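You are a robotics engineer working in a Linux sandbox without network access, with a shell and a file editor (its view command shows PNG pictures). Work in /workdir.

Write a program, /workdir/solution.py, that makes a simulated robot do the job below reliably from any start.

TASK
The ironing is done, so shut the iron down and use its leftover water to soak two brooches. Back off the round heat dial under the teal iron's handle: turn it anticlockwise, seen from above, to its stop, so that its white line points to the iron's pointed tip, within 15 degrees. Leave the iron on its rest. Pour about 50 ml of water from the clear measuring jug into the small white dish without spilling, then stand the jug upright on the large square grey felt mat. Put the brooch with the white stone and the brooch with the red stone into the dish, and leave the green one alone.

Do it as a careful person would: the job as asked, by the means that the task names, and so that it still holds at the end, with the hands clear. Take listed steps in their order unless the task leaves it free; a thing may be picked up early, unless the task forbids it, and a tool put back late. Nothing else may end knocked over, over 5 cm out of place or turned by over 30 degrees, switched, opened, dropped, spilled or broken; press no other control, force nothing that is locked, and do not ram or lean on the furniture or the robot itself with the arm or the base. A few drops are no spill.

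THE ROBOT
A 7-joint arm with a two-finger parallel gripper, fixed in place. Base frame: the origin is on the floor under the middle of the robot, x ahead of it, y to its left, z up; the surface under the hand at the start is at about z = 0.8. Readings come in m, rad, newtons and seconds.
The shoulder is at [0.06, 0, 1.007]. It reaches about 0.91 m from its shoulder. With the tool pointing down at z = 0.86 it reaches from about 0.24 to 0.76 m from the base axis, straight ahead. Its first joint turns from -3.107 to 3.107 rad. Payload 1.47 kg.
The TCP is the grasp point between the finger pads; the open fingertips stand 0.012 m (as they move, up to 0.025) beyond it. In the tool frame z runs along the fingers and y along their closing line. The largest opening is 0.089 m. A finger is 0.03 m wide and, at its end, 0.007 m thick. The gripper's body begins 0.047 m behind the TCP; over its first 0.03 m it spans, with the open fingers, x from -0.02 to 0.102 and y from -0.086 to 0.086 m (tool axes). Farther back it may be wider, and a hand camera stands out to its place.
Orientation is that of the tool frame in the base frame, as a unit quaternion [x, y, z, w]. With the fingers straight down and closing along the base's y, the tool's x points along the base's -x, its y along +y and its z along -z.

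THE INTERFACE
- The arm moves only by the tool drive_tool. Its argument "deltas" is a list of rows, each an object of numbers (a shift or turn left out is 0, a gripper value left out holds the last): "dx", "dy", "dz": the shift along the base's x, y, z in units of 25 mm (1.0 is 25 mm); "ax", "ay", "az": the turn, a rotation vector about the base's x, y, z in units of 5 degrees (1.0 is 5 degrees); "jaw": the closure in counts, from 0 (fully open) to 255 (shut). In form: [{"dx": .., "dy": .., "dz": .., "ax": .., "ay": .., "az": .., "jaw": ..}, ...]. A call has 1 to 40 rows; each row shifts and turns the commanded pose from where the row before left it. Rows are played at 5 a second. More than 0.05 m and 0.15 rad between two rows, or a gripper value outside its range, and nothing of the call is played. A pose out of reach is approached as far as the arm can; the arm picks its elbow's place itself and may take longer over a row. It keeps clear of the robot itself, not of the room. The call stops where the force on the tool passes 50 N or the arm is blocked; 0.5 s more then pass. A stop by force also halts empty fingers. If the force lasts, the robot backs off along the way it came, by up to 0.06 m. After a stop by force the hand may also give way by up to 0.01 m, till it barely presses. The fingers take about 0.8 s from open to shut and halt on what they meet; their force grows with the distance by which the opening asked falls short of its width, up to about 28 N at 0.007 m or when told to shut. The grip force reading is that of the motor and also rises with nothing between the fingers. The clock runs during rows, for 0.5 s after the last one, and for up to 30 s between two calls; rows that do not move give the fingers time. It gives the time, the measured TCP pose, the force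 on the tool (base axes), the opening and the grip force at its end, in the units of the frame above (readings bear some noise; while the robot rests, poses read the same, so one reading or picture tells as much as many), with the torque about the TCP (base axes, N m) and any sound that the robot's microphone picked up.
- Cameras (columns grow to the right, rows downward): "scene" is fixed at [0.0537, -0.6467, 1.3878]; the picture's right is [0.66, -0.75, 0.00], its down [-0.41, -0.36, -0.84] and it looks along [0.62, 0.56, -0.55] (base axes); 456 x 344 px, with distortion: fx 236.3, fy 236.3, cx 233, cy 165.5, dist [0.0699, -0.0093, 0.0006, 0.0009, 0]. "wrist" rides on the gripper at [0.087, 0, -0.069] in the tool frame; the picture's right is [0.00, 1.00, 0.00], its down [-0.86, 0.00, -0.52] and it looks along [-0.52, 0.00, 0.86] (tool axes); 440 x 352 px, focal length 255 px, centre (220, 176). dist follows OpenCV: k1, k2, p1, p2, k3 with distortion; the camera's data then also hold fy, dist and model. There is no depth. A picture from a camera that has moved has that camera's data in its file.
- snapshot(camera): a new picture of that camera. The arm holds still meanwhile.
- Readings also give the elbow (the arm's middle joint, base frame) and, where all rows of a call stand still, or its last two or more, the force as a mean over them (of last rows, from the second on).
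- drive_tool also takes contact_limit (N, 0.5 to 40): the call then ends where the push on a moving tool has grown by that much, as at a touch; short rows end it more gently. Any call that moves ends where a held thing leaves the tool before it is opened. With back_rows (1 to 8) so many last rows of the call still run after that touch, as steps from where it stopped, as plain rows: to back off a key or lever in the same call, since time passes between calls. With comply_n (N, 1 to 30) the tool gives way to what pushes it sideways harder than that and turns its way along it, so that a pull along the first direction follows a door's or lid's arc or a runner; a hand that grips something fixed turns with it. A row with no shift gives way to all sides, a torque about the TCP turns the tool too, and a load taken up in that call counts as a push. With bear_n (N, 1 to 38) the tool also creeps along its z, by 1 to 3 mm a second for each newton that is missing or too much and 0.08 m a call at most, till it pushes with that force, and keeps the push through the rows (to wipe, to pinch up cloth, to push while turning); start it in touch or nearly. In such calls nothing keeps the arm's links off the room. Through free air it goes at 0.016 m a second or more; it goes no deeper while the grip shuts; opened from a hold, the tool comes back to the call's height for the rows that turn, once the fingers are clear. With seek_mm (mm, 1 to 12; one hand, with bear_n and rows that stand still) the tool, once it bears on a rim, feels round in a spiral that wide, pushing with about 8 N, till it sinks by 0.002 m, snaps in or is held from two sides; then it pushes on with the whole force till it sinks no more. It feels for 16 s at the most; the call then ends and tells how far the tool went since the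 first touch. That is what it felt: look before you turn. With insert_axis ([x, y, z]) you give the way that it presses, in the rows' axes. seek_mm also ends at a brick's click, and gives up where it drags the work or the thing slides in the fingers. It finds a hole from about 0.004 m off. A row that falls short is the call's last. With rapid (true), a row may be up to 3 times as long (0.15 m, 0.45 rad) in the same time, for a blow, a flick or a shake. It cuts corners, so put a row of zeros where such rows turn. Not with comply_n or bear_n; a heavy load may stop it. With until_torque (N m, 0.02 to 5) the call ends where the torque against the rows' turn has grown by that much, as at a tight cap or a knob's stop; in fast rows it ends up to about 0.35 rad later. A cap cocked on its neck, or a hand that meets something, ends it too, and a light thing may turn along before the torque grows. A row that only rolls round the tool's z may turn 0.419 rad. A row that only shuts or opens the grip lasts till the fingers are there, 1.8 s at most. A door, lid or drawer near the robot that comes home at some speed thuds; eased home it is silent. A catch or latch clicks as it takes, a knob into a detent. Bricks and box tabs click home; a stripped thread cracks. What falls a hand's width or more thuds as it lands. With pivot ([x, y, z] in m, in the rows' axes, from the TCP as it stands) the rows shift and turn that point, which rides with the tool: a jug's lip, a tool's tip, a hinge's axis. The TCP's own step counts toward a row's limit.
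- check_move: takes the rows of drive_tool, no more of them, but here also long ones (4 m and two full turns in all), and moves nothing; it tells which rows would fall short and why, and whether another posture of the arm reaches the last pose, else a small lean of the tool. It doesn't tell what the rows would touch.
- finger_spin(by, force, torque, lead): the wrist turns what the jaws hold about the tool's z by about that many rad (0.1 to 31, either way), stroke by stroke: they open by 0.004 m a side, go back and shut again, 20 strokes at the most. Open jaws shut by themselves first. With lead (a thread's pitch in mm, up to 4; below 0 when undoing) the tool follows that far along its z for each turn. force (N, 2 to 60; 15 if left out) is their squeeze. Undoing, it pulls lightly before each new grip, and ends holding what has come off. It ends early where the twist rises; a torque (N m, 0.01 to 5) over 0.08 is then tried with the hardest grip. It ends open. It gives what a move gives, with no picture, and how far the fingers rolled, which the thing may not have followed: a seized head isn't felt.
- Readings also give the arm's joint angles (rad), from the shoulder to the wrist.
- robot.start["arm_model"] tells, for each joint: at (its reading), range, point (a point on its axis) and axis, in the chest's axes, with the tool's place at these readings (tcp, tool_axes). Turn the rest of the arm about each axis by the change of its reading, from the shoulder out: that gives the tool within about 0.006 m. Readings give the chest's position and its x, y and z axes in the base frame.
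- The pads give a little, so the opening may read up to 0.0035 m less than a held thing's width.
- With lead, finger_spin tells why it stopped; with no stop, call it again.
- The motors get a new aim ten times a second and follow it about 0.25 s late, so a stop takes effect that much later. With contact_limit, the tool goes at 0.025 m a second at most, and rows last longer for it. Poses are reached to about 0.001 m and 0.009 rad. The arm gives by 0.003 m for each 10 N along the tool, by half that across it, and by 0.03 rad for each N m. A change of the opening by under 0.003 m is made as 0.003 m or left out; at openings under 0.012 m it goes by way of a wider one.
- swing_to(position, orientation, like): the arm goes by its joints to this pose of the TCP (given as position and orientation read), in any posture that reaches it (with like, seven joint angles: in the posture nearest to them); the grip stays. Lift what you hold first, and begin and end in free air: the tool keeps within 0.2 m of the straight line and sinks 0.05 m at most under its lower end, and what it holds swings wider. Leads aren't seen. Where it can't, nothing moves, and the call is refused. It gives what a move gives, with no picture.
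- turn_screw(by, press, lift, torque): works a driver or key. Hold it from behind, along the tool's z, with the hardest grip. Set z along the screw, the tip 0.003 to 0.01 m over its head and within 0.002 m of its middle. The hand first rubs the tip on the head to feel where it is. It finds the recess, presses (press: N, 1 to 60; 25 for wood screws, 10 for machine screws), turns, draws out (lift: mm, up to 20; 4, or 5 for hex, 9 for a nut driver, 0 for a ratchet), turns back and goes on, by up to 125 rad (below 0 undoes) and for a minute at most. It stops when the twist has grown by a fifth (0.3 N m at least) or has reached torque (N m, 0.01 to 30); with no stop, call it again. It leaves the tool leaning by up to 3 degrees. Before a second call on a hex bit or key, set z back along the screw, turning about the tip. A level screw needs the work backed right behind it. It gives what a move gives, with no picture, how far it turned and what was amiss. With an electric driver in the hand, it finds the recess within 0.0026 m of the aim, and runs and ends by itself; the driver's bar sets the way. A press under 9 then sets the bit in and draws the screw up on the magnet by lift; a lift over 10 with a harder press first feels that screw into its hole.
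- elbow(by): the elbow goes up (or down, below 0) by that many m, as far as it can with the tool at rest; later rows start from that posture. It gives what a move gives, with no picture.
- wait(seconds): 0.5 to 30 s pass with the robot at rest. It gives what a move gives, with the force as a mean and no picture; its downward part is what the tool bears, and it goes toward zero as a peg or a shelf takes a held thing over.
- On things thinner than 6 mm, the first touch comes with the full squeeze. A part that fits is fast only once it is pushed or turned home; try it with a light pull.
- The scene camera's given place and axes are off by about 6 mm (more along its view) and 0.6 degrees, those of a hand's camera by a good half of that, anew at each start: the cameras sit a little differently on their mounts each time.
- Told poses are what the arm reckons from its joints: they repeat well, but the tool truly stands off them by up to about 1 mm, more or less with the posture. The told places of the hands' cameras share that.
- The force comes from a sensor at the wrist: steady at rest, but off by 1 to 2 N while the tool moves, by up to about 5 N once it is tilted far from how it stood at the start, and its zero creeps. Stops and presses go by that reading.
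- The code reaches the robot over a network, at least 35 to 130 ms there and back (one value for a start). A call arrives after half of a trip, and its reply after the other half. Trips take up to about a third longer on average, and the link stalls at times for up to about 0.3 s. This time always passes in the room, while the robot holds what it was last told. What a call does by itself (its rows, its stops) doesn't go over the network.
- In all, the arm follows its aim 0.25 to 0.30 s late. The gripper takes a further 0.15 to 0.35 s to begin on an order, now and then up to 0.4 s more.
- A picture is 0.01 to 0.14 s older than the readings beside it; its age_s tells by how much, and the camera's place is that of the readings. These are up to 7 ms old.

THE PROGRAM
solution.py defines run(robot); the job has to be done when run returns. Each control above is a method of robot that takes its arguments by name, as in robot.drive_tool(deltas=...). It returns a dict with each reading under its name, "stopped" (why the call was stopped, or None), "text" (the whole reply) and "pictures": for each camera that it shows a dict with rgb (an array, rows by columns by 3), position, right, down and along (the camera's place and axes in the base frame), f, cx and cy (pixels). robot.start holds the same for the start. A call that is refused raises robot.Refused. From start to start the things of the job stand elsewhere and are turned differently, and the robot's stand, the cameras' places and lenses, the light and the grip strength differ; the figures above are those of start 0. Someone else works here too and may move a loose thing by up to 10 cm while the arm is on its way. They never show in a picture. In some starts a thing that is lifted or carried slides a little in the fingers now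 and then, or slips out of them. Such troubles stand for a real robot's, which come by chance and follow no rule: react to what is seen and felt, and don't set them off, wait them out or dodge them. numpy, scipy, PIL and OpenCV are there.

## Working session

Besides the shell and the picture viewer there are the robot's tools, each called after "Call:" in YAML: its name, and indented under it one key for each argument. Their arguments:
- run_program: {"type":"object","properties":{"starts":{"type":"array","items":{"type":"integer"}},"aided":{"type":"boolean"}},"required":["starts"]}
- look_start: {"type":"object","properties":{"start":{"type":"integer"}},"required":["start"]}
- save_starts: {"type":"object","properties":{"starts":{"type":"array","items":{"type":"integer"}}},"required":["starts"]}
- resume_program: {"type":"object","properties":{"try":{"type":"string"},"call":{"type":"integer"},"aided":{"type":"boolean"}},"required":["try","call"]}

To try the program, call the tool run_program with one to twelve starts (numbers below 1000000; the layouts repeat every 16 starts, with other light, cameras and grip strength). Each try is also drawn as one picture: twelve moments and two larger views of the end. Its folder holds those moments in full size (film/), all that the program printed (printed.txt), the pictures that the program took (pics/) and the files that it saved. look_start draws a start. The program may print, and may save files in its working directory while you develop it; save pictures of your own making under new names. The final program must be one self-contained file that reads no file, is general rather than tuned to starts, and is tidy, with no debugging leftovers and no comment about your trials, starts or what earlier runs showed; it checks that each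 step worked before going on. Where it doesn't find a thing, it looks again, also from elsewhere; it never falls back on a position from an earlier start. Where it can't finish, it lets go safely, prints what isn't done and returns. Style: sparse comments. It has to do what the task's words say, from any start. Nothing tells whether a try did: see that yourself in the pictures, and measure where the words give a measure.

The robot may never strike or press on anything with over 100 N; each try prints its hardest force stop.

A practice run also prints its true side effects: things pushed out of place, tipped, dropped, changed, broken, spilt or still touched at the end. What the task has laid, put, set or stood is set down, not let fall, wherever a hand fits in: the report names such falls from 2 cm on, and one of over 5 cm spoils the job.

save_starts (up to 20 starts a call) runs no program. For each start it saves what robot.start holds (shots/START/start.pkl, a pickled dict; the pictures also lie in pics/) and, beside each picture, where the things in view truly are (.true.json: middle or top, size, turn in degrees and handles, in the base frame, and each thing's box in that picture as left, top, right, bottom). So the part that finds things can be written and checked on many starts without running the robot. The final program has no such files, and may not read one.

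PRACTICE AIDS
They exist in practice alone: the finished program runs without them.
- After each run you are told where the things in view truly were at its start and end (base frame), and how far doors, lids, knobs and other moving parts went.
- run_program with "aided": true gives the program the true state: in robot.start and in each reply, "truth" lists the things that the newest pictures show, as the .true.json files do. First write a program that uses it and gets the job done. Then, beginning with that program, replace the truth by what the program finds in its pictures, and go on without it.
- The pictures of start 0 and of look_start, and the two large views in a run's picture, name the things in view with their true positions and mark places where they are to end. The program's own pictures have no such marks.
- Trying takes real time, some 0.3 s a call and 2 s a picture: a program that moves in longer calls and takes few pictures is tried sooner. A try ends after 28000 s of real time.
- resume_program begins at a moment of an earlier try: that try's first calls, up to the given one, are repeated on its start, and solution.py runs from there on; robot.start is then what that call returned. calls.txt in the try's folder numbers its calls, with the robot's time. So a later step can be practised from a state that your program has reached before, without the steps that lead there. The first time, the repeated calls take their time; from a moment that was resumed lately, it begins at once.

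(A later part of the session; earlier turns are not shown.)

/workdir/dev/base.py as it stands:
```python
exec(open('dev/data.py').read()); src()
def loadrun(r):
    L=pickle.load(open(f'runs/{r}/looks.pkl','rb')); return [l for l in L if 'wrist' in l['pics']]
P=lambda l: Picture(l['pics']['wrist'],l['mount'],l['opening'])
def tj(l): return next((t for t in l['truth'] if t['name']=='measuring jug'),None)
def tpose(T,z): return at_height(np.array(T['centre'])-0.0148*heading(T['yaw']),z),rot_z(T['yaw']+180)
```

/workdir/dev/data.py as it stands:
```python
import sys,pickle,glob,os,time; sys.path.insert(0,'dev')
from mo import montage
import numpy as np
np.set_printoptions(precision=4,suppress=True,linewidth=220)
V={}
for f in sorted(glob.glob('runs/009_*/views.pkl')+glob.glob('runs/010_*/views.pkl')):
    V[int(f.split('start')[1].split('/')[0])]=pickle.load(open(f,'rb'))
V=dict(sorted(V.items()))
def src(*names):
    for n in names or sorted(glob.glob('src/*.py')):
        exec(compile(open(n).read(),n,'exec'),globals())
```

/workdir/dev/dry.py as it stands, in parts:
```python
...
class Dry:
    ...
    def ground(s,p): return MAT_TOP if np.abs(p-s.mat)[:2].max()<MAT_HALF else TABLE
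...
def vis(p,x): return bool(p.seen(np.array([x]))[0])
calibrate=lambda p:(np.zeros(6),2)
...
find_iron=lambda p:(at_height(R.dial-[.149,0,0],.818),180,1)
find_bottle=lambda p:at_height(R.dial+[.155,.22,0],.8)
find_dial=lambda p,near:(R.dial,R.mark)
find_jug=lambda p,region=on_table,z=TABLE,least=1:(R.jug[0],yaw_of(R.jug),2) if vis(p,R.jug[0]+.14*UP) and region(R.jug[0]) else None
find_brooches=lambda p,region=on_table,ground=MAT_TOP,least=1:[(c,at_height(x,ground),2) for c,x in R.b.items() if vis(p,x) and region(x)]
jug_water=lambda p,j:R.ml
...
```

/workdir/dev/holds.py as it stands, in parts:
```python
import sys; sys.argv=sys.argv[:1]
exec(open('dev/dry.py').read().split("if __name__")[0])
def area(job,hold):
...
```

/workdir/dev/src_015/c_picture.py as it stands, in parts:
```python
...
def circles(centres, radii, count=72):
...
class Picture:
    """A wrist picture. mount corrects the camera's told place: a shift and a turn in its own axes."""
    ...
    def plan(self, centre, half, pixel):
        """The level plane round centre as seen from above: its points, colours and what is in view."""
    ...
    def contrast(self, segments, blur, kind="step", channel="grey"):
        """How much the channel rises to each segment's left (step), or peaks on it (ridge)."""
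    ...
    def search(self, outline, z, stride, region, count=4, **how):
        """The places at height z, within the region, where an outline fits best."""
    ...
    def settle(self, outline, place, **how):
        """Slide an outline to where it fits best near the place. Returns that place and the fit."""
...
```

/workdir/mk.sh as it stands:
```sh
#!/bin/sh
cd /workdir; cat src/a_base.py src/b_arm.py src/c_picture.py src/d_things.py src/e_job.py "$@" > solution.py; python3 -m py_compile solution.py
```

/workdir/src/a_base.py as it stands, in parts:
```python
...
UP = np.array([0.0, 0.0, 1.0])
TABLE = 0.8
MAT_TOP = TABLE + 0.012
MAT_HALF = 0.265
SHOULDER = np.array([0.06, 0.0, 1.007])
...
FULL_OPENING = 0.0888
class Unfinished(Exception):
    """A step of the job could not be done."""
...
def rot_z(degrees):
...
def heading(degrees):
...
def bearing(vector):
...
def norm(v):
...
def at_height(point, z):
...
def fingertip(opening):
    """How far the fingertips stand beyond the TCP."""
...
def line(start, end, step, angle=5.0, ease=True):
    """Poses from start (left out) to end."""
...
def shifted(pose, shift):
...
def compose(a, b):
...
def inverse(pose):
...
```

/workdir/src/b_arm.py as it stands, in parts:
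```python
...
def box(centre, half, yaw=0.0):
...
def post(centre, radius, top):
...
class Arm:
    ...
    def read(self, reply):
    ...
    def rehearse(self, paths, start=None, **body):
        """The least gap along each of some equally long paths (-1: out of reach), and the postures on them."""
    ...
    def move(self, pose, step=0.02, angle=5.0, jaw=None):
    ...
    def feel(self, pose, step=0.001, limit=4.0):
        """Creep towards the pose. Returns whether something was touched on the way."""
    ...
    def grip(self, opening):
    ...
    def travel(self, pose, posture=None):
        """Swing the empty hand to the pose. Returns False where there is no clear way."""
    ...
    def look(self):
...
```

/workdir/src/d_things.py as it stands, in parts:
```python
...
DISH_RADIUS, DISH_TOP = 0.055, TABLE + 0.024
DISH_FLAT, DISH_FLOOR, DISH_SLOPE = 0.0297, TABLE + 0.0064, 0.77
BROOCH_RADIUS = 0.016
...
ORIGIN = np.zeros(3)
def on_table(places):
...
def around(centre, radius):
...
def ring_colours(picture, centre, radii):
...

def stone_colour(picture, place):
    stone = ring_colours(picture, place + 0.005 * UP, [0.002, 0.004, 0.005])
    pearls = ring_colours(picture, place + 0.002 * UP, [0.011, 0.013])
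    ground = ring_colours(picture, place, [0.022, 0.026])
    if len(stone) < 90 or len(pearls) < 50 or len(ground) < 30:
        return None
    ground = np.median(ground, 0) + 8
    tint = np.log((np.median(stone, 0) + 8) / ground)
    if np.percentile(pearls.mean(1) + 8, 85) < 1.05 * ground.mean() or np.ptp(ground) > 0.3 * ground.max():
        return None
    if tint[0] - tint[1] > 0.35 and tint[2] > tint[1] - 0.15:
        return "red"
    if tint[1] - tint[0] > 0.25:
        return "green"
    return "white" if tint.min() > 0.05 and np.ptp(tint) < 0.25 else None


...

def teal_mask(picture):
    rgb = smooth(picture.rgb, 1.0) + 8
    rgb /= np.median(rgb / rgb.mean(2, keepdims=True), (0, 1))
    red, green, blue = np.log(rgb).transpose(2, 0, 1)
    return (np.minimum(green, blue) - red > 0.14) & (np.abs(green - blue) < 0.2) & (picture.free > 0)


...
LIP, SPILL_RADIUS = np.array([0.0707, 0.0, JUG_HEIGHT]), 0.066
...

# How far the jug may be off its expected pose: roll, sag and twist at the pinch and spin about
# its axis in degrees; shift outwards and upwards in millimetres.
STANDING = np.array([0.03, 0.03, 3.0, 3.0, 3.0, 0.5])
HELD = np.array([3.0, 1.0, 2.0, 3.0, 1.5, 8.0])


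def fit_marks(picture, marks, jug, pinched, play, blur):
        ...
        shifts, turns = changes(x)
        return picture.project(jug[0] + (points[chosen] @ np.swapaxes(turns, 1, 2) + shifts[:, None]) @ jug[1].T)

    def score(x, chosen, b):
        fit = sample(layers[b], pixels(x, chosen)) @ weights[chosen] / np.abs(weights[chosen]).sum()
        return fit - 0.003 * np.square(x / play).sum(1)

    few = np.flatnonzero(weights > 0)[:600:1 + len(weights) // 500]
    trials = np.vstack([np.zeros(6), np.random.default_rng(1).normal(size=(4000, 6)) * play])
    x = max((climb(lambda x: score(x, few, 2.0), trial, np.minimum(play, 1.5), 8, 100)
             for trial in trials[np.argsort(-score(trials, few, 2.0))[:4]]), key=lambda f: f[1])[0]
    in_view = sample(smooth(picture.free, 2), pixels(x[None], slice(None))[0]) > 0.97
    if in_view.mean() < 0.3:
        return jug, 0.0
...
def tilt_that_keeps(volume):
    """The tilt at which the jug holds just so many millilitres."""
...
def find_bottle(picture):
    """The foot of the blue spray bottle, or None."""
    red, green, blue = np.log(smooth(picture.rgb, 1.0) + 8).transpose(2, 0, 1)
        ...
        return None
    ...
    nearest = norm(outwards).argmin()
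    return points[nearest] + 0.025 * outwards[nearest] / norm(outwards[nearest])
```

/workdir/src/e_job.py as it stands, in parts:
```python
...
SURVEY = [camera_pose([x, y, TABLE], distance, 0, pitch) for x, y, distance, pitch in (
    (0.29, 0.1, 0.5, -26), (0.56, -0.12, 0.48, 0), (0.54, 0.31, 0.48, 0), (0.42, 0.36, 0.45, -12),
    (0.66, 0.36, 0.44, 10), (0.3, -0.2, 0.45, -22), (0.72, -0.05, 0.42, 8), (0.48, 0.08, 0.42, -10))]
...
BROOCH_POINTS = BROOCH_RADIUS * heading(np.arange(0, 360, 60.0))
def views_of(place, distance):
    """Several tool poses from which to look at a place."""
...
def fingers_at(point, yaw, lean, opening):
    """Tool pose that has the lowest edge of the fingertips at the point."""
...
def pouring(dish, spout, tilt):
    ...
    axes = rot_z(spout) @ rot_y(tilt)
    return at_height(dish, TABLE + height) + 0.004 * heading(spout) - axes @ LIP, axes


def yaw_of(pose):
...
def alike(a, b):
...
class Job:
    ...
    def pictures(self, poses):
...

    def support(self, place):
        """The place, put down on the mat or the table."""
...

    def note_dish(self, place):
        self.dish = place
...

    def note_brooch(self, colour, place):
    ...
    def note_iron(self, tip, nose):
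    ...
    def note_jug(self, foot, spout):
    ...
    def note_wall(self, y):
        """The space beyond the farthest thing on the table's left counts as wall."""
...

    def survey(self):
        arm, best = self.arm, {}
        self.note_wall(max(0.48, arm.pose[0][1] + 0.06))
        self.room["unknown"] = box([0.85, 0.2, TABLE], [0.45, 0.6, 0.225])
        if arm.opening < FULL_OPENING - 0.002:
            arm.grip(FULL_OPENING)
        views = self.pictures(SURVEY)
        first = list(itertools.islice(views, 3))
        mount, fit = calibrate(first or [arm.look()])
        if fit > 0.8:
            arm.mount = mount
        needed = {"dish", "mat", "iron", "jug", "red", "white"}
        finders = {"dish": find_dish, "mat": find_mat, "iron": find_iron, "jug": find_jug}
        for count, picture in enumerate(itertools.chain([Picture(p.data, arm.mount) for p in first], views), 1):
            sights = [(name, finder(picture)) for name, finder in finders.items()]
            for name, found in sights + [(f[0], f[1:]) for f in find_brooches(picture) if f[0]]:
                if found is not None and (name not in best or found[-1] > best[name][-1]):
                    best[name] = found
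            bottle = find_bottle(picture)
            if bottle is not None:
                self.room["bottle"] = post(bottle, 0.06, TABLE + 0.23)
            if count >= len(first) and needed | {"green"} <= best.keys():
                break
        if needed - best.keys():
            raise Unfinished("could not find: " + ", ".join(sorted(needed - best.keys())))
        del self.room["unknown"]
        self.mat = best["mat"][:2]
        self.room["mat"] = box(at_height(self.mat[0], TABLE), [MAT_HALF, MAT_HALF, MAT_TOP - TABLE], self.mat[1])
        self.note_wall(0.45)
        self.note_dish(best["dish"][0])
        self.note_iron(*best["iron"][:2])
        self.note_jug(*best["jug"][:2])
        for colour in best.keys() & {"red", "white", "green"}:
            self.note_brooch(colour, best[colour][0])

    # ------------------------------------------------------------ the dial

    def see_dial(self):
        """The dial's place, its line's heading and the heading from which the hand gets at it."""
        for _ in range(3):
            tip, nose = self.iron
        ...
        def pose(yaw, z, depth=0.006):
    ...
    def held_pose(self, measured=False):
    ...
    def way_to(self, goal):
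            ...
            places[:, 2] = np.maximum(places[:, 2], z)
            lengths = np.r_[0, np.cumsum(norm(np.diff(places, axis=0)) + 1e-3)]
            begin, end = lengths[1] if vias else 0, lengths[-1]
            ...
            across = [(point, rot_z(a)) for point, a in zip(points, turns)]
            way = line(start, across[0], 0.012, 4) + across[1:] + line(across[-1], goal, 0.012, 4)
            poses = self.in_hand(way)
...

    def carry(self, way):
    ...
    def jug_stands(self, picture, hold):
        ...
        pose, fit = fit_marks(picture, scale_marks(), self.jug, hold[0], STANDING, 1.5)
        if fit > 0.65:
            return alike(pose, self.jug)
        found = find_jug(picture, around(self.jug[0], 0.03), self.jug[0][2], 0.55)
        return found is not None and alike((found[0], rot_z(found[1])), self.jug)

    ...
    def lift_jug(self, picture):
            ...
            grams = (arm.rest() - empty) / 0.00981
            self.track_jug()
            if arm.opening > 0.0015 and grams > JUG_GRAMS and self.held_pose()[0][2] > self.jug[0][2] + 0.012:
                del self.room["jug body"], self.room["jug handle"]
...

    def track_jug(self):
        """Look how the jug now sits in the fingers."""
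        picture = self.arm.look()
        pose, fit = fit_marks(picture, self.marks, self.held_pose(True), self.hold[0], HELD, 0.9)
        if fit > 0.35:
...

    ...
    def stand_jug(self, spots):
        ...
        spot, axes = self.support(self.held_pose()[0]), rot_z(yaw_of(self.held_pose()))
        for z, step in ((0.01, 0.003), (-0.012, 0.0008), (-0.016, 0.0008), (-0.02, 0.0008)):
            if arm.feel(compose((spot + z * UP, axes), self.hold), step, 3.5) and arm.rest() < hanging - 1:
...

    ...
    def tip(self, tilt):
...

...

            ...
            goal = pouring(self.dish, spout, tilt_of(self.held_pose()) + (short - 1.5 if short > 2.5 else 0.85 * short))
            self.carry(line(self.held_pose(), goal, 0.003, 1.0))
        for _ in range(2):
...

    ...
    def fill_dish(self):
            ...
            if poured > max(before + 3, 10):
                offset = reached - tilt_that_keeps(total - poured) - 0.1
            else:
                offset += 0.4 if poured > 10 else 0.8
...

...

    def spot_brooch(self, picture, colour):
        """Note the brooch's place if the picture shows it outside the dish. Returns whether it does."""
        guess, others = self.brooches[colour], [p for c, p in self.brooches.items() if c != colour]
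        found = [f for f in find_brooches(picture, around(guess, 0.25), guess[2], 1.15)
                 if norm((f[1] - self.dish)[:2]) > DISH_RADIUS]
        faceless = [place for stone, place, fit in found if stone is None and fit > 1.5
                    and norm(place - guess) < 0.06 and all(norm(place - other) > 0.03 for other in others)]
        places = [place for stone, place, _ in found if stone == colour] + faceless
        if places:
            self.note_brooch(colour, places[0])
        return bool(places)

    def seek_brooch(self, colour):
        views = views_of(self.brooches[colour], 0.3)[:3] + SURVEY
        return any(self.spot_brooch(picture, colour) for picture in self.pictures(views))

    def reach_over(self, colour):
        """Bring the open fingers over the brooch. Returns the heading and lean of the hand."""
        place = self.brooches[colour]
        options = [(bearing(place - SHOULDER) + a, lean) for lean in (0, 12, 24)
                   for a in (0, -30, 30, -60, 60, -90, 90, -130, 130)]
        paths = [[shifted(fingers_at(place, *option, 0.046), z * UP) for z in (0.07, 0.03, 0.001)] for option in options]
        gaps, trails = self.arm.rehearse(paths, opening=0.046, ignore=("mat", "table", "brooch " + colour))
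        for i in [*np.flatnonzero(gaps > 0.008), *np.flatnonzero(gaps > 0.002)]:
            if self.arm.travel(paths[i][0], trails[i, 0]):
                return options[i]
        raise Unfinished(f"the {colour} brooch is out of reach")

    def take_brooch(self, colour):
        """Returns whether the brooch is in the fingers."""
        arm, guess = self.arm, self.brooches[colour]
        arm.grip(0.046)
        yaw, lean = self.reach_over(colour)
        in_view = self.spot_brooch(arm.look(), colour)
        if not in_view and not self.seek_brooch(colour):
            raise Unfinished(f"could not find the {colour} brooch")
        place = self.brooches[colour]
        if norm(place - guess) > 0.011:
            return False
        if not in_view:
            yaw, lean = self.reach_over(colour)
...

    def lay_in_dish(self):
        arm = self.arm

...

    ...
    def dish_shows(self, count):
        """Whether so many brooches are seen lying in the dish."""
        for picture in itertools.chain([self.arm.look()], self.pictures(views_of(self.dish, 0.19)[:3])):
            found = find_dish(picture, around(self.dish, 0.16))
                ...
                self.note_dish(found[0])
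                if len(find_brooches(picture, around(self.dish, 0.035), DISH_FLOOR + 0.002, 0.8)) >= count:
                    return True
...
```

```bash
cd /workdir && python3 - <<'E'
s=open('src/d_things.py').read()
old=s[s.index("def stone_colour("):s.index("def teal_mask(")]
new='''def stone_colour(picture, place, against):
    """The colour of a brooch's stone, judged against something grey or white; or None."""
    stone = ring_colours(picture, place + 0.005 * UP, [0.002, 0.004, 0.005])
    if len(stone) < 90 or len(against) < 10:
        return None
    tint = np.log((np.median(stone, 0) + 8) / (np.median(against, 0) + 8))
    if tint[0] - tint[1] > 0.3 and tint[2] > tint[1] - 0.15:
        return "red"
    if tint[1] - tint[0] > 0.25:
        return "green"
    return "white" if tint.min() > -0.25 and np.ptp(tint) < 0.25 else None


def gilt_discs(picture, region, ground):
    """Brooches as they show from afar, on the grey mat."""
    outline = circles(ORIGIN, BROOCH_RADIUS, 40)
    for place in picture.search(outline[::2], ground + 0.003, 2, region, 8, blur=1.8, channel="gold"):
        place, fit = picture.settle(outline, place, blur=1.2, channel="gold")
        sectors = picture.contrast(place + outline, 1.2, channel="gold").reshape(8, -1).mean(1)
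        pearls, felt = (ring_colours(picture, place, radii) for radii in ([0.011, 0.013], [0.022, 0.026]))
        if fit > 1.15 and np.sort(sectors)[1] > 0.3 * fit and len(pearls) > 50 and len(felt) > 30:
            grey = np.median(felt, 0) + 8
            if np.percentile(pearls.mean(1) + 8, 85) > 1.05 * grey.mean() and np.ptp(grey) < 0.3 * grey.max():
                yield stone_colour(picture, place, 1.35 * felt), at_height(place, ground), fit


def pearl_rings(picture, region, ground):
    """Brooches as they show from near by, on any ground and under water: by their ten pearls."""
    points, rgb, seen = picture.plan(picture.ground(picture.centre, ground + 0.005), 0.2, 0.0008)
    span = 0.0008 * np.arange(-20, 21)
    offsets = span[:, None] + 1j * span
    ring = np.exp(-np.square((np.abs(offsets) - 0.012) / 0.001))
    ring /= ring.sum()
    wave, blue = ring * np.exp(10j * np.angle(offsets)), np.log(rgb[..., 2] + 15.0)
    cosine, sine, mean, square, in_view = (cv2.filter2D(image, -1, kernel) for image, kernel in (
        (blue, wave.real.copy()), (blue, wave.imag.copy()), (blue, ring), (blue ** 2, ring), (1.0 * seen, ring)))
    fit = np.hypot(cosine, sine) / np.sqrt(square - mean ** 2 + 0.0025) * (in_view > 0.8) * region(points)
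    for peak in zip(*np.nonzero((fit > 0.38) & (fit == ndimage.maximum_filter(fit, 21)))):
        place, pearls = at_height(points[peak], ground), ring_colours(picture, points[peak], [0.0115, 0.0125])
        yield stone_colour(picture, place, pearls[np.argsort(-pearls[:, 2])[:15]]), place, 3 + fit[peak]


def find_brooches(picture, region=on_table, ground=MAT_TOP):
    """The brooches in view, best first, as (stone's colour or None, place on the ground, fit)."""
    found = sorted([*pearl_rings(picture, region, ground), *gilt_discs(picture, region, ground)],
                   key=lambda f: (f[0] is None, -f[2]))
    return [f for i, f in enumerate(found) if all(norm(f[1] - better[1]) > 0.018 for better in found[:i])]


'''
s=s.replace(old,new); open('src/d_things.py','w').write(s)
E
cat > dev/pearl3.py <<'E'
exec(open('dev/base.py').read())
import collections
C=collections.Counter(); bad=[]
for d in sorted(glob.glob('runs/01[56]_*')):
    for l in loadrun(d[5:]):
        if l['hold'] is not None: continue
        p=P(l); T=[np.array(t['centre']) for t in (l['truth'] or []) if t['name']=='hijab brooch']
        if not T: continue
        wet=any(t[2]<.815 and norm(t-p.position)<.3 for t in T) and norm((l['pose'][0]-l['dish'])[:2])<.1
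        g=DISH_FLOOR+.002 if wet else MAT_TOP
        F=find_brooches(p,on_table,g)
        for t in T:
            if not p.seen(t+circles(ORIGIN,.017,12)[:,0]).all() or (t[2]<.815)!=wet: continue
            m=[f for f in F if norm((f[1]-t)[:2])<.012]; k=('wet' if wet else 'dry','near' if norm(t-p.position)<.33 else 'far',m and (m[0][0],'pearl' if m[0][2]>3.37 else 'gold') or 'MISS'); C[k]+=1
            if k[1]=='near' and (not m or m[0][0] is None): bad.append((d[5:],l['n'],k,t))
        for f in F:
            if all(norm((f[1]-t)[:2])>.012 for t in T) and f[0]!='green' and (f[0] or f[2]>3.3): print('extra',d[5:],l['n'],f)
for k in sorted(C,key=str): print(k,C[k])
for b in bad: print(b)
E
python3 dev/pearl3.py
```

```text
extra 015_start1 48 ('red', array([0.8158, 0.2869, 0.812 ]), 1.5380081979731046)
extra 015_start11 10 ('red', array([0.5804, 0.2368, 0.812 ]), 1.5094720899001524)
extra 015_start11 34 ('red', array([0.5808, 0.237 , 0.812 ]), 1.5265503016249642)
extra 015_start11 58 ('red', array([0.5805, 0.2367, 0.812 ]), 1.5650909426815187)
extra 015_start3 60 ('white', array([0.5626, 0.1958, 0.812 ]), 1.2240301620597287)
extra 015_start3 128 ('red', array([ 0.2112, -0.2116,  0.812 ]), 2.085666813328429)
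extra 015_start4 43 ('red', array([0.497 , 0.4859, 0.812 ]), 1.6994947158013116)
extra 015_start8 6 ('red', array([0.5787, 0.2401, 0.812 ]), 1.1911277401592337)
extra 015_start8 115 ('white', array([ 0.3053, -0.0733,  0.812 ]), np.float32(3.5309172))
extra 015_start8 132 ('white', array([ 0.3012, -0.0719,  0.8084]), np.float32(3.4867213))
extra 016_start11 10 ('red', array([0.5811, 0.2372, 0.812 ]), 1.52065234155885)
extra 016_start16 6 ('red', array([0.579 , 0.2363, 0.812 ]), 1.2748811882834907)
extra 016_start26 51 ('white', array([0.8092, 0.2419, 0.812 ]), 1.1993038360293238)
extra 016_start31 6 ('red', array([0.5806, 0.1774, 0.812 ]), 1.415508032220383)
('dry', 'far', 'MISS') 2
('dry', 'far', ('green', 'gold')) 12
('dry', 'far', ('green', 'pearl')) 23
('dry', 'far', ('red', 'gold')) 45
('dry', 'far', ('red', 'pearl')) 13
('dry', 'far', ('white', 'gold')) 52
('dry', 'far', ('white', 'pearl')) 18
('dry', 'near', ('red', 'gold')) 1
('dry', 'near', ('red', 'pearl')) 32
('dry', 'near', ('white', 'pearl')) 20
('wet', 'near', ('red', 'pearl')) 24
('wet', 'near', ('white', 'pearl')) 39
('wet', 'near', (None, 'pearl')) 2
('015_start1', 134, ('wet', 'near', (None, 'pearl')), array([0.271, 0.336, 0.813]))
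('016_start30', 149, ('wet', 'near', (None, 'pearl')), array([0.369, 0.298, 0.813]))
```

```bash
cd /workdir && python3 - <<'E'
s=open('src/d_things.py').read()
old=s[s.index("def gilt_discs("):s.index("def teal_mask(")]
new='''def gilt_discs(picture, on_mat):
    """Brooches as they show from afar against the grey mat."""
    outline = circles(ORIGIN, BROOCH_RADIUS, 40)
    for place in picture.search(outline[::2], MAT_TOP + 0.003, 2, on_mat, 8, blur=1.8, channel="gold"):
        place, fit = picture.settle(outline, place, blur=1.2, channel="gold")
        sectors = picture.contrast(place + outline, 1.2, channel="gold").reshape(8, -1).mean(1)
        felt = ring_colours(picture, place, [0.022, 0.026])
        if fit > 1.25 and np.sort(sectors)[1] > 0.3 * fit and len(felt) > 30:
            grey = np.median(felt, 0) + 8
            if np.ptp(grey) < 0.3 * grey.max():
                yield stone_colour(picture, place, 1.35 * felt), at_height(place, MAT_TOP), fit


def pearl_rings(picture, ground):
    """Brooches as they show from near by, on any ground and under water: by their ten pearls."""
    points, rgb, seen = picture.plan(picture.ground(picture.centre, ground + 0.005), 0.2, 0.0008)
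    span = 0.0008 * np.arange(-20, 21)
    offsets = span[:, None] + 1j * span
    ring = np.exp(-np.square((np.abs(offsets) - 0.012) / 0.001))
    ring /= ring.sum()
    wave, blue = ring * np.exp(10j * np.angle(offsets)), np.log(rgb[..., 2] + 15.0)
    cosine, sine, mean, square, in_view = (cv2.filter2D(image, -1, kernel) for image, kernel in (
        (blue, wave.real.copy()), (blue, wave.imag.copy()), (blue, ring), (blue ** 2, ring), (1.0 * seen, ring)))
    fit = np.hypot(cosine, sine) / np.sqrt(square - mean ** 2 + 0.0025) * (in_view > 0.8) * on_table(points)
    for peak in zip(*np.nonzero((fit > 0.38) & (fit == ndimage.maximum_filter(fit, 21)))):
        place, pearls = at_height(points[peak], ground), ring_colours(picture, points[peak], [0.0115, 0.0125])
        yield stone_colour(picture, place, pearls[np.argsort(-pearls[:, 2])[:15]]), place, 3 + fit[peak]


def find_brooches(picture, on_mat, ground=MAT_TOP):
    """The brooches in view, best first, as (stone's colour or None, place on the ground, fit)."""
    found = sorted([*pearl_rings(picture, ground), *gilt_discs(picture, on_mat)], key=lambda f: (f[0] is None, -f[2]))
    return [f for i, f in enumerate(found) if all(norm(f[1] - better[1]) > 0.02 for better in found[:i])]


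'''
s=s.replace(old,new)
s=s.replace('''# How far the jug may be off its expected pose: roll, sag and twist at the pinch and spin about
# its axis in degrees; shift outwards and upwards in millimetres.
STANDING = np.array([0.03, 0.03, 3.0, 3.0, 3.0, 0.5])
HELD = np.array([3.0, 1.0, 2.0, 3.0, 1.5, 8.0])
''','''# How far the jug may be off its expected pose: roll, sag and twist at the pinch and spin about
# its axis in degrees; shift outwards and upwards in millimetres.
STANDING = np.array([0.03, 0.03, 3.0, 3.0, 3.0, 0.5])
JUST_TAKEN = np.array([3.0, 1.0, 2.0, 3.0, 1.5, 5.0])
HELD = np.array([1.5, 0.25, 0.25, 1.5, 0.25, 4.0])
''')
s=s.replace("np.random.default_rng(1).normal(size=(4000, 6)) * play","np.random.default_rng(1).standard_t(3, (4000, 6)) * play")
open('src/d_things.py','w').write(s)

s=open('src/e_job.py').read()
old=s[s.index("    def support(self, place):"):s.index("    def note_dish(")]
new='''    def on_mat(self, places):
        return np.abs((places - self.mat[0]) @ rot_z(self.mat[1]))[..., :2].max(-1) < MAT_HALF + 0.006

    def support(self, place):
        """The place, put down on the mat or the table."""
        return at_height(place, MAT_TOP if self.on_mat(place) else TABLE)

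'''
s=s.replace(old,new)
old=s[s.index("    def survey(self):"):s.index("    # ------------------------------------------------------------ the dial")]
new='''    def survey(self):
        arm, best = self.arm, {}
        self.note_wall(max(0.48, arm.pose[0][1] + 0.06))
        self.room["unknown"] = box([0.85, 0.2, TABLE], [0.45, 0.6, 0.225])
        if arm.opening < FULL_OPENING - 0.002:
            arm.grip(FULL_OPENING)
        views = self.pictures(SURVEY)
        taken = list(itertools.islice(views, 3))
        mount, fit = calibrate(taken or [arm.look()])
        if fit > 0.8:
            arm.mount = mount

        def find(names, finder):
            """Keep the best sighting of each thing, taking further pictures while one is missing."""
            for i in itertools.count():
                if i == len(taken) and not names <= best.keys():
                    taken.extend(itertools.islice(views, 1))
                if i == len(taken):
                    return
                for name, found in finder(Picture(taken[i].data, arm.mount)):
                    if name and found and (name not in best or found[-1] > best[name][-1]):
                        best[name] = found

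        finders = {"dish": find_dish, "mat": find_mat, "iron": find_iron, "jug": find_jug, "bottle": find_bottle}
        find({"dish", "mat", "iron", "jug"}, lambda picture: [(name, f(picture)) for name, f in finders.items()])
        if "mat" in best:
            self.mat = best["mat"][:2]
            find({"white", "red", "green"}, lambda picture: [(f[0], f[1:]) for f in find_brooches(picture, self.on_mat)])
        missing = {"dish", "mat", "iron", "jug", "white", "red"} - best.keys()
        if missing:
            raise Unfinished("could not find: " + ", ".join(sorted(missing)))
        del self.room["unknown"]
        self.room["mat"] = box(at_height(self.mat[0], TABLE), [MAT_HALF, MAT_HALF, MAT_TOP - TABLE], self.mat[1])
        if "bottle" in best:
            self.room["bottle"] = post(best["bottle"][0], 0.06, TABLE + 0.23)
        self.note_wall(0.45)
        self.note_dish(best["dish"][0])
        self.note_iron(*best["iron"][:2])
        self.note_jug(*best["jug"][:2])
        for colour in best.keys() & {"red", "white", "green"}:
            self.note_brooch(colour, best[colour][0])

'''
s=s.replace(old,new)
old=s[s.index("            lengths = np.r_[0, np.cumsum(norm(np.diff(places"):s.index("            way = line(start, across[0]")]
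new='''            legs = norm(np.diff(places, axis=0)) + 1e-3
            turning = np.r_[0, legs[1:]] if vias else legs
            turning = total * turning / turning.sum()
            rows = np.r_[0, np.cumsum(np.maximum(legs / 0.018, np.abs(turning) / 4))]
            stops = np.c_[places, yaw_of(start) + np.r_[0, np.cumsum(turning)]]
            s = rows[-1] * (1 - np.cos(np.linspace(0, np.pi, int(1.4 * rows[-1]) + 3))) / 2
            across = [(x[:3], rot_z(x[3])) for x in np.stack([np.interp(s, rows, part) for part in stops.T], 1)]
'''
s=s.replace(old,new)
old=s[s.index("        if fit > 0.65:\n"):s.index("        found = find_jug(picture, around(self.jug[0], 0.03)")]
s=s.replace(old,'''        if fit > 0.65 and alike(pose, self.jug):
            return True
''')
s=s.replace('''            self.track_jug()
            if arm.opening > 0.0015 and grams''','''            self.track_jug(JUST_TAKEN)
            if arm.opening > 0.0015 and grams''')
s=s.replace("def track_jug(self):","def track_jug(self, play=HELD):").replace("self.hold[0], HELD, 0.9)","self.hold[0], play, 0.9)")
s=s.replace("for z, step in ((0.01, 0.003), (-0.012, 0.0008), (-0.016, 0.0008), (-0.02, 0.0008)):","for z, step in [(0.01, 0.003)] + [(-0.006 * i, 0.0008) for i in range(2, 9)]:")
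s=s.replace("TABLE + height) + 0.004 * heading(spout) - axes @ LIP, axes","TABLE + height) - axes @ LIP, axes")
s=s.replace("self.carry(line(self.held_pose(), goal, 0.003, 1.0))","self.carry(line(self.held_pose(), goal, 0.003, 1.0 if short > 2.5 else 0.25))")
s=s.replace("tilt_that_keeps(total - poured) - 0.1\n","tilt_that_keeps(total - poured) - 0.15\n")
old=s[s.index("    def spot_brooch("):s.index("    def lay_in_dish(")]
new='''    def spot_brooch(self, picture, colour):
        """Note the brooch's place if the picture shows it outside the dish. Returns whether it does."""
        guess, others = self.brooches[colour], [p for c, p in self.brooches.items() if c != colour]
        found = [f for f in find_brooches(picture, self.on_mat, guess[2]) if norm((f[1] - self.dish)[:2]) > DISH_RADIUS]
        faceless = [place for stone, place, fit in found if stone is None and fit > 1.5
                    and norm(place - guess) < 0.06 and all(norm(place - other) > 0.03 for other in others)]
        places = [place for stone, place, _ in found if stone == colour] + faceless
        if places:
            self.note_brooch(colour, places[0])
        return bool(places)

    def seek_brooch(self, colour):
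        views = views_of(self.brooches[colour], 0.25)[:4] + SURVEY
        return any(self.spot_brooch(picture, colour) for picture in self.pictures(views))

    def reach_over(self, colour):
        """Bring the open fingers over the brooch. Returns the heading, lean and offset of the hand."""
        place = self.brooches[colour]
        yaws = np.r_[bearing(place - SHOULDER) + np.array([0, -30, 30, -60, 60, -90, 90, -130, 130]),
                     self.mat[1] + np.array([0, 90, -90])]
        options = [(yaw, lean, off * heading(yaw)) for off in (0, 0.008, -0.008) for lean in (0, 12, 24) for yaw in yaws]
        paths = [[shifted(fingers_at(place + off, yaw, lean, 0.046), z * UP) for z in (0.07, 0.03, 0.001)]
                 for yaw, lean, off in options]
        ground = ("table", "mat") if self.on_mat(place) else ("table",)
        gaps, trails = self.arm.rehearse(paths, opening=0.046, ignore=ground + ("brooch " + colour,))
        for i in np.concatenate([np.flatnonzero(gaps > least) for least in (0.008, 0.003, -0.003)]):
            if self.arm.travel(paths[i][0], trails[i, 0]):
                return options[i]
        raise Unfinished(f"the {colour} brooch is out of reach")

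    def take_brooch(self, colour):
        """Returns whether the brooch is in the fingers."""
        arm, guess = self.arm, self.brooches[colour]
        arm.grip(0.046)
        yaw, lean, off = self.reach_over(colour)
        in_view = self.spot_brooch(arm.look(), colour)
        if not in_view and not self.seek_brooch(colour):
            raise Unfinished(f"could not find the {colour} brooch")
        place = self.brooches[colour]
        if norm(place - guess) > 0.011:
            return False
        if not in_view:
            yaw, lean, off = self.reach_over(colour)
        down = fingers_at(place + off, yaw, lean, arm.opening)
        arm.move(shifted(down, 0.025 * UP))
        if not arm.feel(shifted(down, 0.004 * UP), 0.004, 3):
            arm.feel(shifted(down, -0.006 * UP), 0.0008, 3)
        level = place[2] + arm.pose[0][2] - down[0][2]
        if min(abs(level - TABLE), abs(level - MAT_TOP)) < 0.0035:
            arm.move(shifted(arm.aim, (fingertip(0.03) - fingertip(arm.opening) + 0.0008) * UP))
            if 0.025 < arm.grip(0) < 0.036:
                self.hold, self.load = compose(inverse((at_height(place, level), rot_z(yaw))), arm.aim), BROOCH_POINTS
                self.carry(line(self.held_pose(), (at_height(place, TABLE + 0.04), rot_z(yaw)), 0.006))
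                del self.room["brooch " + colour]
                return True
            arm.grip(0.046)
        arm.move(shifted(down, 0.07 * UP))
        return False

'''
s=s.replace(old,new)
s=s.replace("self.pictures(views_of(self.dish, 0.19)[:3])","itertools.islice(self.pictures(views_of(self.dish, 0.19)), 3)")
s=s.replace("if len(find_brooches(picture, around(self.dish, 0.035), DISH_FLOOR + 0.002, 0.8)) >= count:","if sum(norm((f[1] - self.dish)[:2]) < 0.04 for f in pearl_rings(picture, DISH_FLOOR + 0.002)) >= count:")
open('src/e_job.py','w').write(s)

s=open('src/d_things.py').read()
s=s.replace('"""The foot of the blue spray bottle, or None."""','"""The foot of the blue spray bottle and its size in pixels, or None."""')
s=s.replace("    return points[nearest] + 0.025 * outwards[nearest] / norm(outwards[nearest])","    return points[nearest] + 0.025 * outwards[nearest] / norm(outwards[nearest]), sizes.max()")
open('src/d_things.py','w').write(s)
s=open('dev/dry.py').read()
s=s.replace("find_bottle=lambda p:at_height(R.dial+[.155,.22,0],.8)","find_bottle=lambda p:(at_height(R.dial+[.155,.22,0],.8),100)")
s=s.replace("find_brooches=lambda p,region=on_table,ground=MAT_TOP,least=1:[(c,at_height(x,ground),2) for c,x in R.b.items() if vis(p,x) and region(x)]","find_brooches=lambda p,on_mat=None,ground=MAT_TOP:[(c,at_height(x,ground),2) for c,x in R.b.items() if vis(p,x)]\npearl_rings=lambda p,g:find_brooches(p,None,g)")
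open('dev/dry.py','w').write(s)
E
grep -n "def search" -A12 src/c_picture.py | head -20; python3 dev/dry.py "range(1,16)" | grep -v -e spout -e hold | cut -c1-150
```

```text
125:    def search(self, outline, z, stride, region, count=4, **how):
126-        """The places at height z, within the region, where an outline fits best."""
127-        rows, columns = self.free.shape
128-        places = self.ground(np.mgrid[:columns:stride, :rows:stride].T.astype(float), z)
129-        inside = region(places)
130-        scores = np.full(inside.shape, -9.0)
131-        parts = np.array_split(places[inside], 1 + inside.sum() // 3000)
132-        scores[inside] = np.concatenate([self.contrast(p[:, None, None] + outline, **how).mean(1) for p in parts])
133-        peaks = inside & (scores == ndimage.maximum_filter(scores, 7))
134-        return places[peaks][np.argsort(-scores[peaks])[:count]]
135-
136-    def settle(self, outline, place, **how):
137-        """Slide an outline to where it fits best near the place. Returns that place and the fit."""
start 1
   mark 180 dish 50 jug [-0.15   -0.09   -0.0002] b [0.015, 0.015, 0.681] maxh 0.045 calls 112 rows 915 3s
start 2
   mark 180 dish 50 jug [-0.15   -0.09   -0.0002] b [0.015, 0.015, 0.606] maxh 0.045 calls 112 rows 937 2s
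start 3
   mark 180 dish 50 jug [-0.15   -0.09   -0.0002] b [0.015, 0.015, 0.496] maxh 0.045 calls 112 rows 896 2s
start 4
   mark 180 dish 50 jug [-0.15   -0.09   -0.0002] b [0.015, 0.015, 0.506] maxh 0.045 calls 112 rows 899 3s
start 5
   mark 180 dish 50 jug [-0.15   -0.09   -0.0002] b [0.015, 0.015, 0.69] maxh 0.045 calls 113 rows 916 3s
start 6
   mark 180 dish 50 jug [-0.15   -0.09   -0.0002] b [0.015, 0.015, 0.689] maxh 0.045 calls 114 rows 905 4s
start 7
   mark 180 dish 50 jug [-0.15   -0.09   -0.0002] b [0.015, 0.015, 0.572] maxh 0.045 calls 121 rows 942 3s
start 8
   mark 180 dish 50 jug [-0.15   -0.12   -0.0002] b [0.015, 0.015, 0.442] maxh 0.045 calls 113 rows 925 3s
start 9
   mark 180 dish 50 jug [-0.15   -0.09   -0.0002] b [0.015, 0.015, 0.648] maxh 0.045 calls 122 rows 979 3s
start 10
   mark 180 dish 50 jug [-0.15   -0.09   -0.0002] b [0.015, 0.015, 0.625] maxh 0.045 calls 112 rows 900 3s
start 11
   mark 180 dish 50 jug [-0.15   -0.09   -0.0002] b [0.015, 0.015, 0.529] maxh 0.045 calls 114 rows 960 3s
start 12
   mark 180 dish 50 jug [-0.15   -0.09   -0.0002] b [0.015, 0.015, 0.608] maxh 0.045 calls 120 rows 954 3s
start 13
   mark 180 dish 50 jug [-0.15   -0.12   -0.0002] b [0.015, 0.015, 0.422] maxh 0.045 calls 111 rows 914 3s
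start 14
   mark 180 dish 50 jug [-0.15   -0.09   -0.0002] b [0.015, 0.015, 0.656] maxh 0.045 calls 115 rows 930 3s
start 15
   mark 180 dish 50 jug [-0.15   -0.09   -0.0002] b [0.015, 0.015, 0.6] maxh 0.045 calls 112 rows 902 2s
```

```bash
cd /workdir && cat > dev/pearl4.py <<'E'
exec(open('dev/base.py').read())
import collections,multiprocessing as mp
def one(d):
    C=collections.Counter(); out=[]
    L=loadrun(d[5:]); mat=next(np.array(t['top']) for l in L for t in l['truth'] or [] if t['name']=='pressing mat' and 'top' in t)
    on=lambda p:np.abs(p-mat)[...,:2].max(-1)<MAT_HALF+.006
    B={c:mat+o for c,o in (('white',[-.03,.2,0]),('red',[-.2,.22,0]),('green',[.03,-.06,0]))}
    for l in L:
        if l['hold'] is not None: continue
        T=[np.array(t['centre']) for t in (l['truth'] or []) if t['name']=='hijab brooch']
        for c,q,f in find_brooches(P(l),on):
            k=[n for n,b in B.items() if norm((b-q)[:2])<.012]
            if k: C[k[0],c,f>3.3]+=1
            elif l['dish'] is not None and norm((q-l['dish'])[:2])<.055 or any(norm((t-q)[:2])<.015 for t in T): pass
            else: out.append((d[5:],l['n'],c,q,round(float(f),2)))
    return C,out
with mp.Pool(2) as p: R=p.map(one,sorted(glob.glob('runs/01[56]_*')))
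print(sorted(sum((r[0] for r in R),collections.Counter()).items(),key=str))
for r in R:
    for o in r[1]: print(o)
E
python3 dev/pearl4.py
```

```text
[(('green', 'green', False), 15), (('green', 'green', np.True_), 23), (('red', 'red', False), 53), (('red', 'red', np.True_), 47), (('white', 'white', False), 53), (('white', 'white', np.True_), 34)]
('015_start3', 4, None, array([ 0.8513, -0.4897,  0.812 ]), 2.4)
('015_start9', 4, None, array([ 0.8539, -0.3936,  0.812 ]), 1.66)
('016_start11', 101, None, array([0.5284, 0.1434, 0.812 ]), 1.36)
('016_start18', 4, None, array([ 0.8452, -0.3916,  0.812 ]), 1.88)
('016_start21', 103, None, array([ 0.8977, -0.441 ,  0.812 ]), 1.92)
('016_start21', 107, None, array([0.466 , 0.0724, 0.812 ]), 1.27)
('016_start22', 4, None, array([0.5989, 0.1509, 0.812 ]), 1.65)
('016_start22', 8, None, array([0.7175, 0.1593, 0.812 ]), 1.38)
('016_start23', 4, None, array([0.59  , 0.1485, 0.812 ]), 1.25)
('016_start26', 4, None, array([ 0.8481, -0.4417,  0.812 ]), 1.89)
('016_start9', 4, None, array([ 0.8539, -0.3936,  0.812 ]), 1.66)
```

```bash
cd /workdir && ./mk.sh dev/wrap.py
```

```text
(no output)
```

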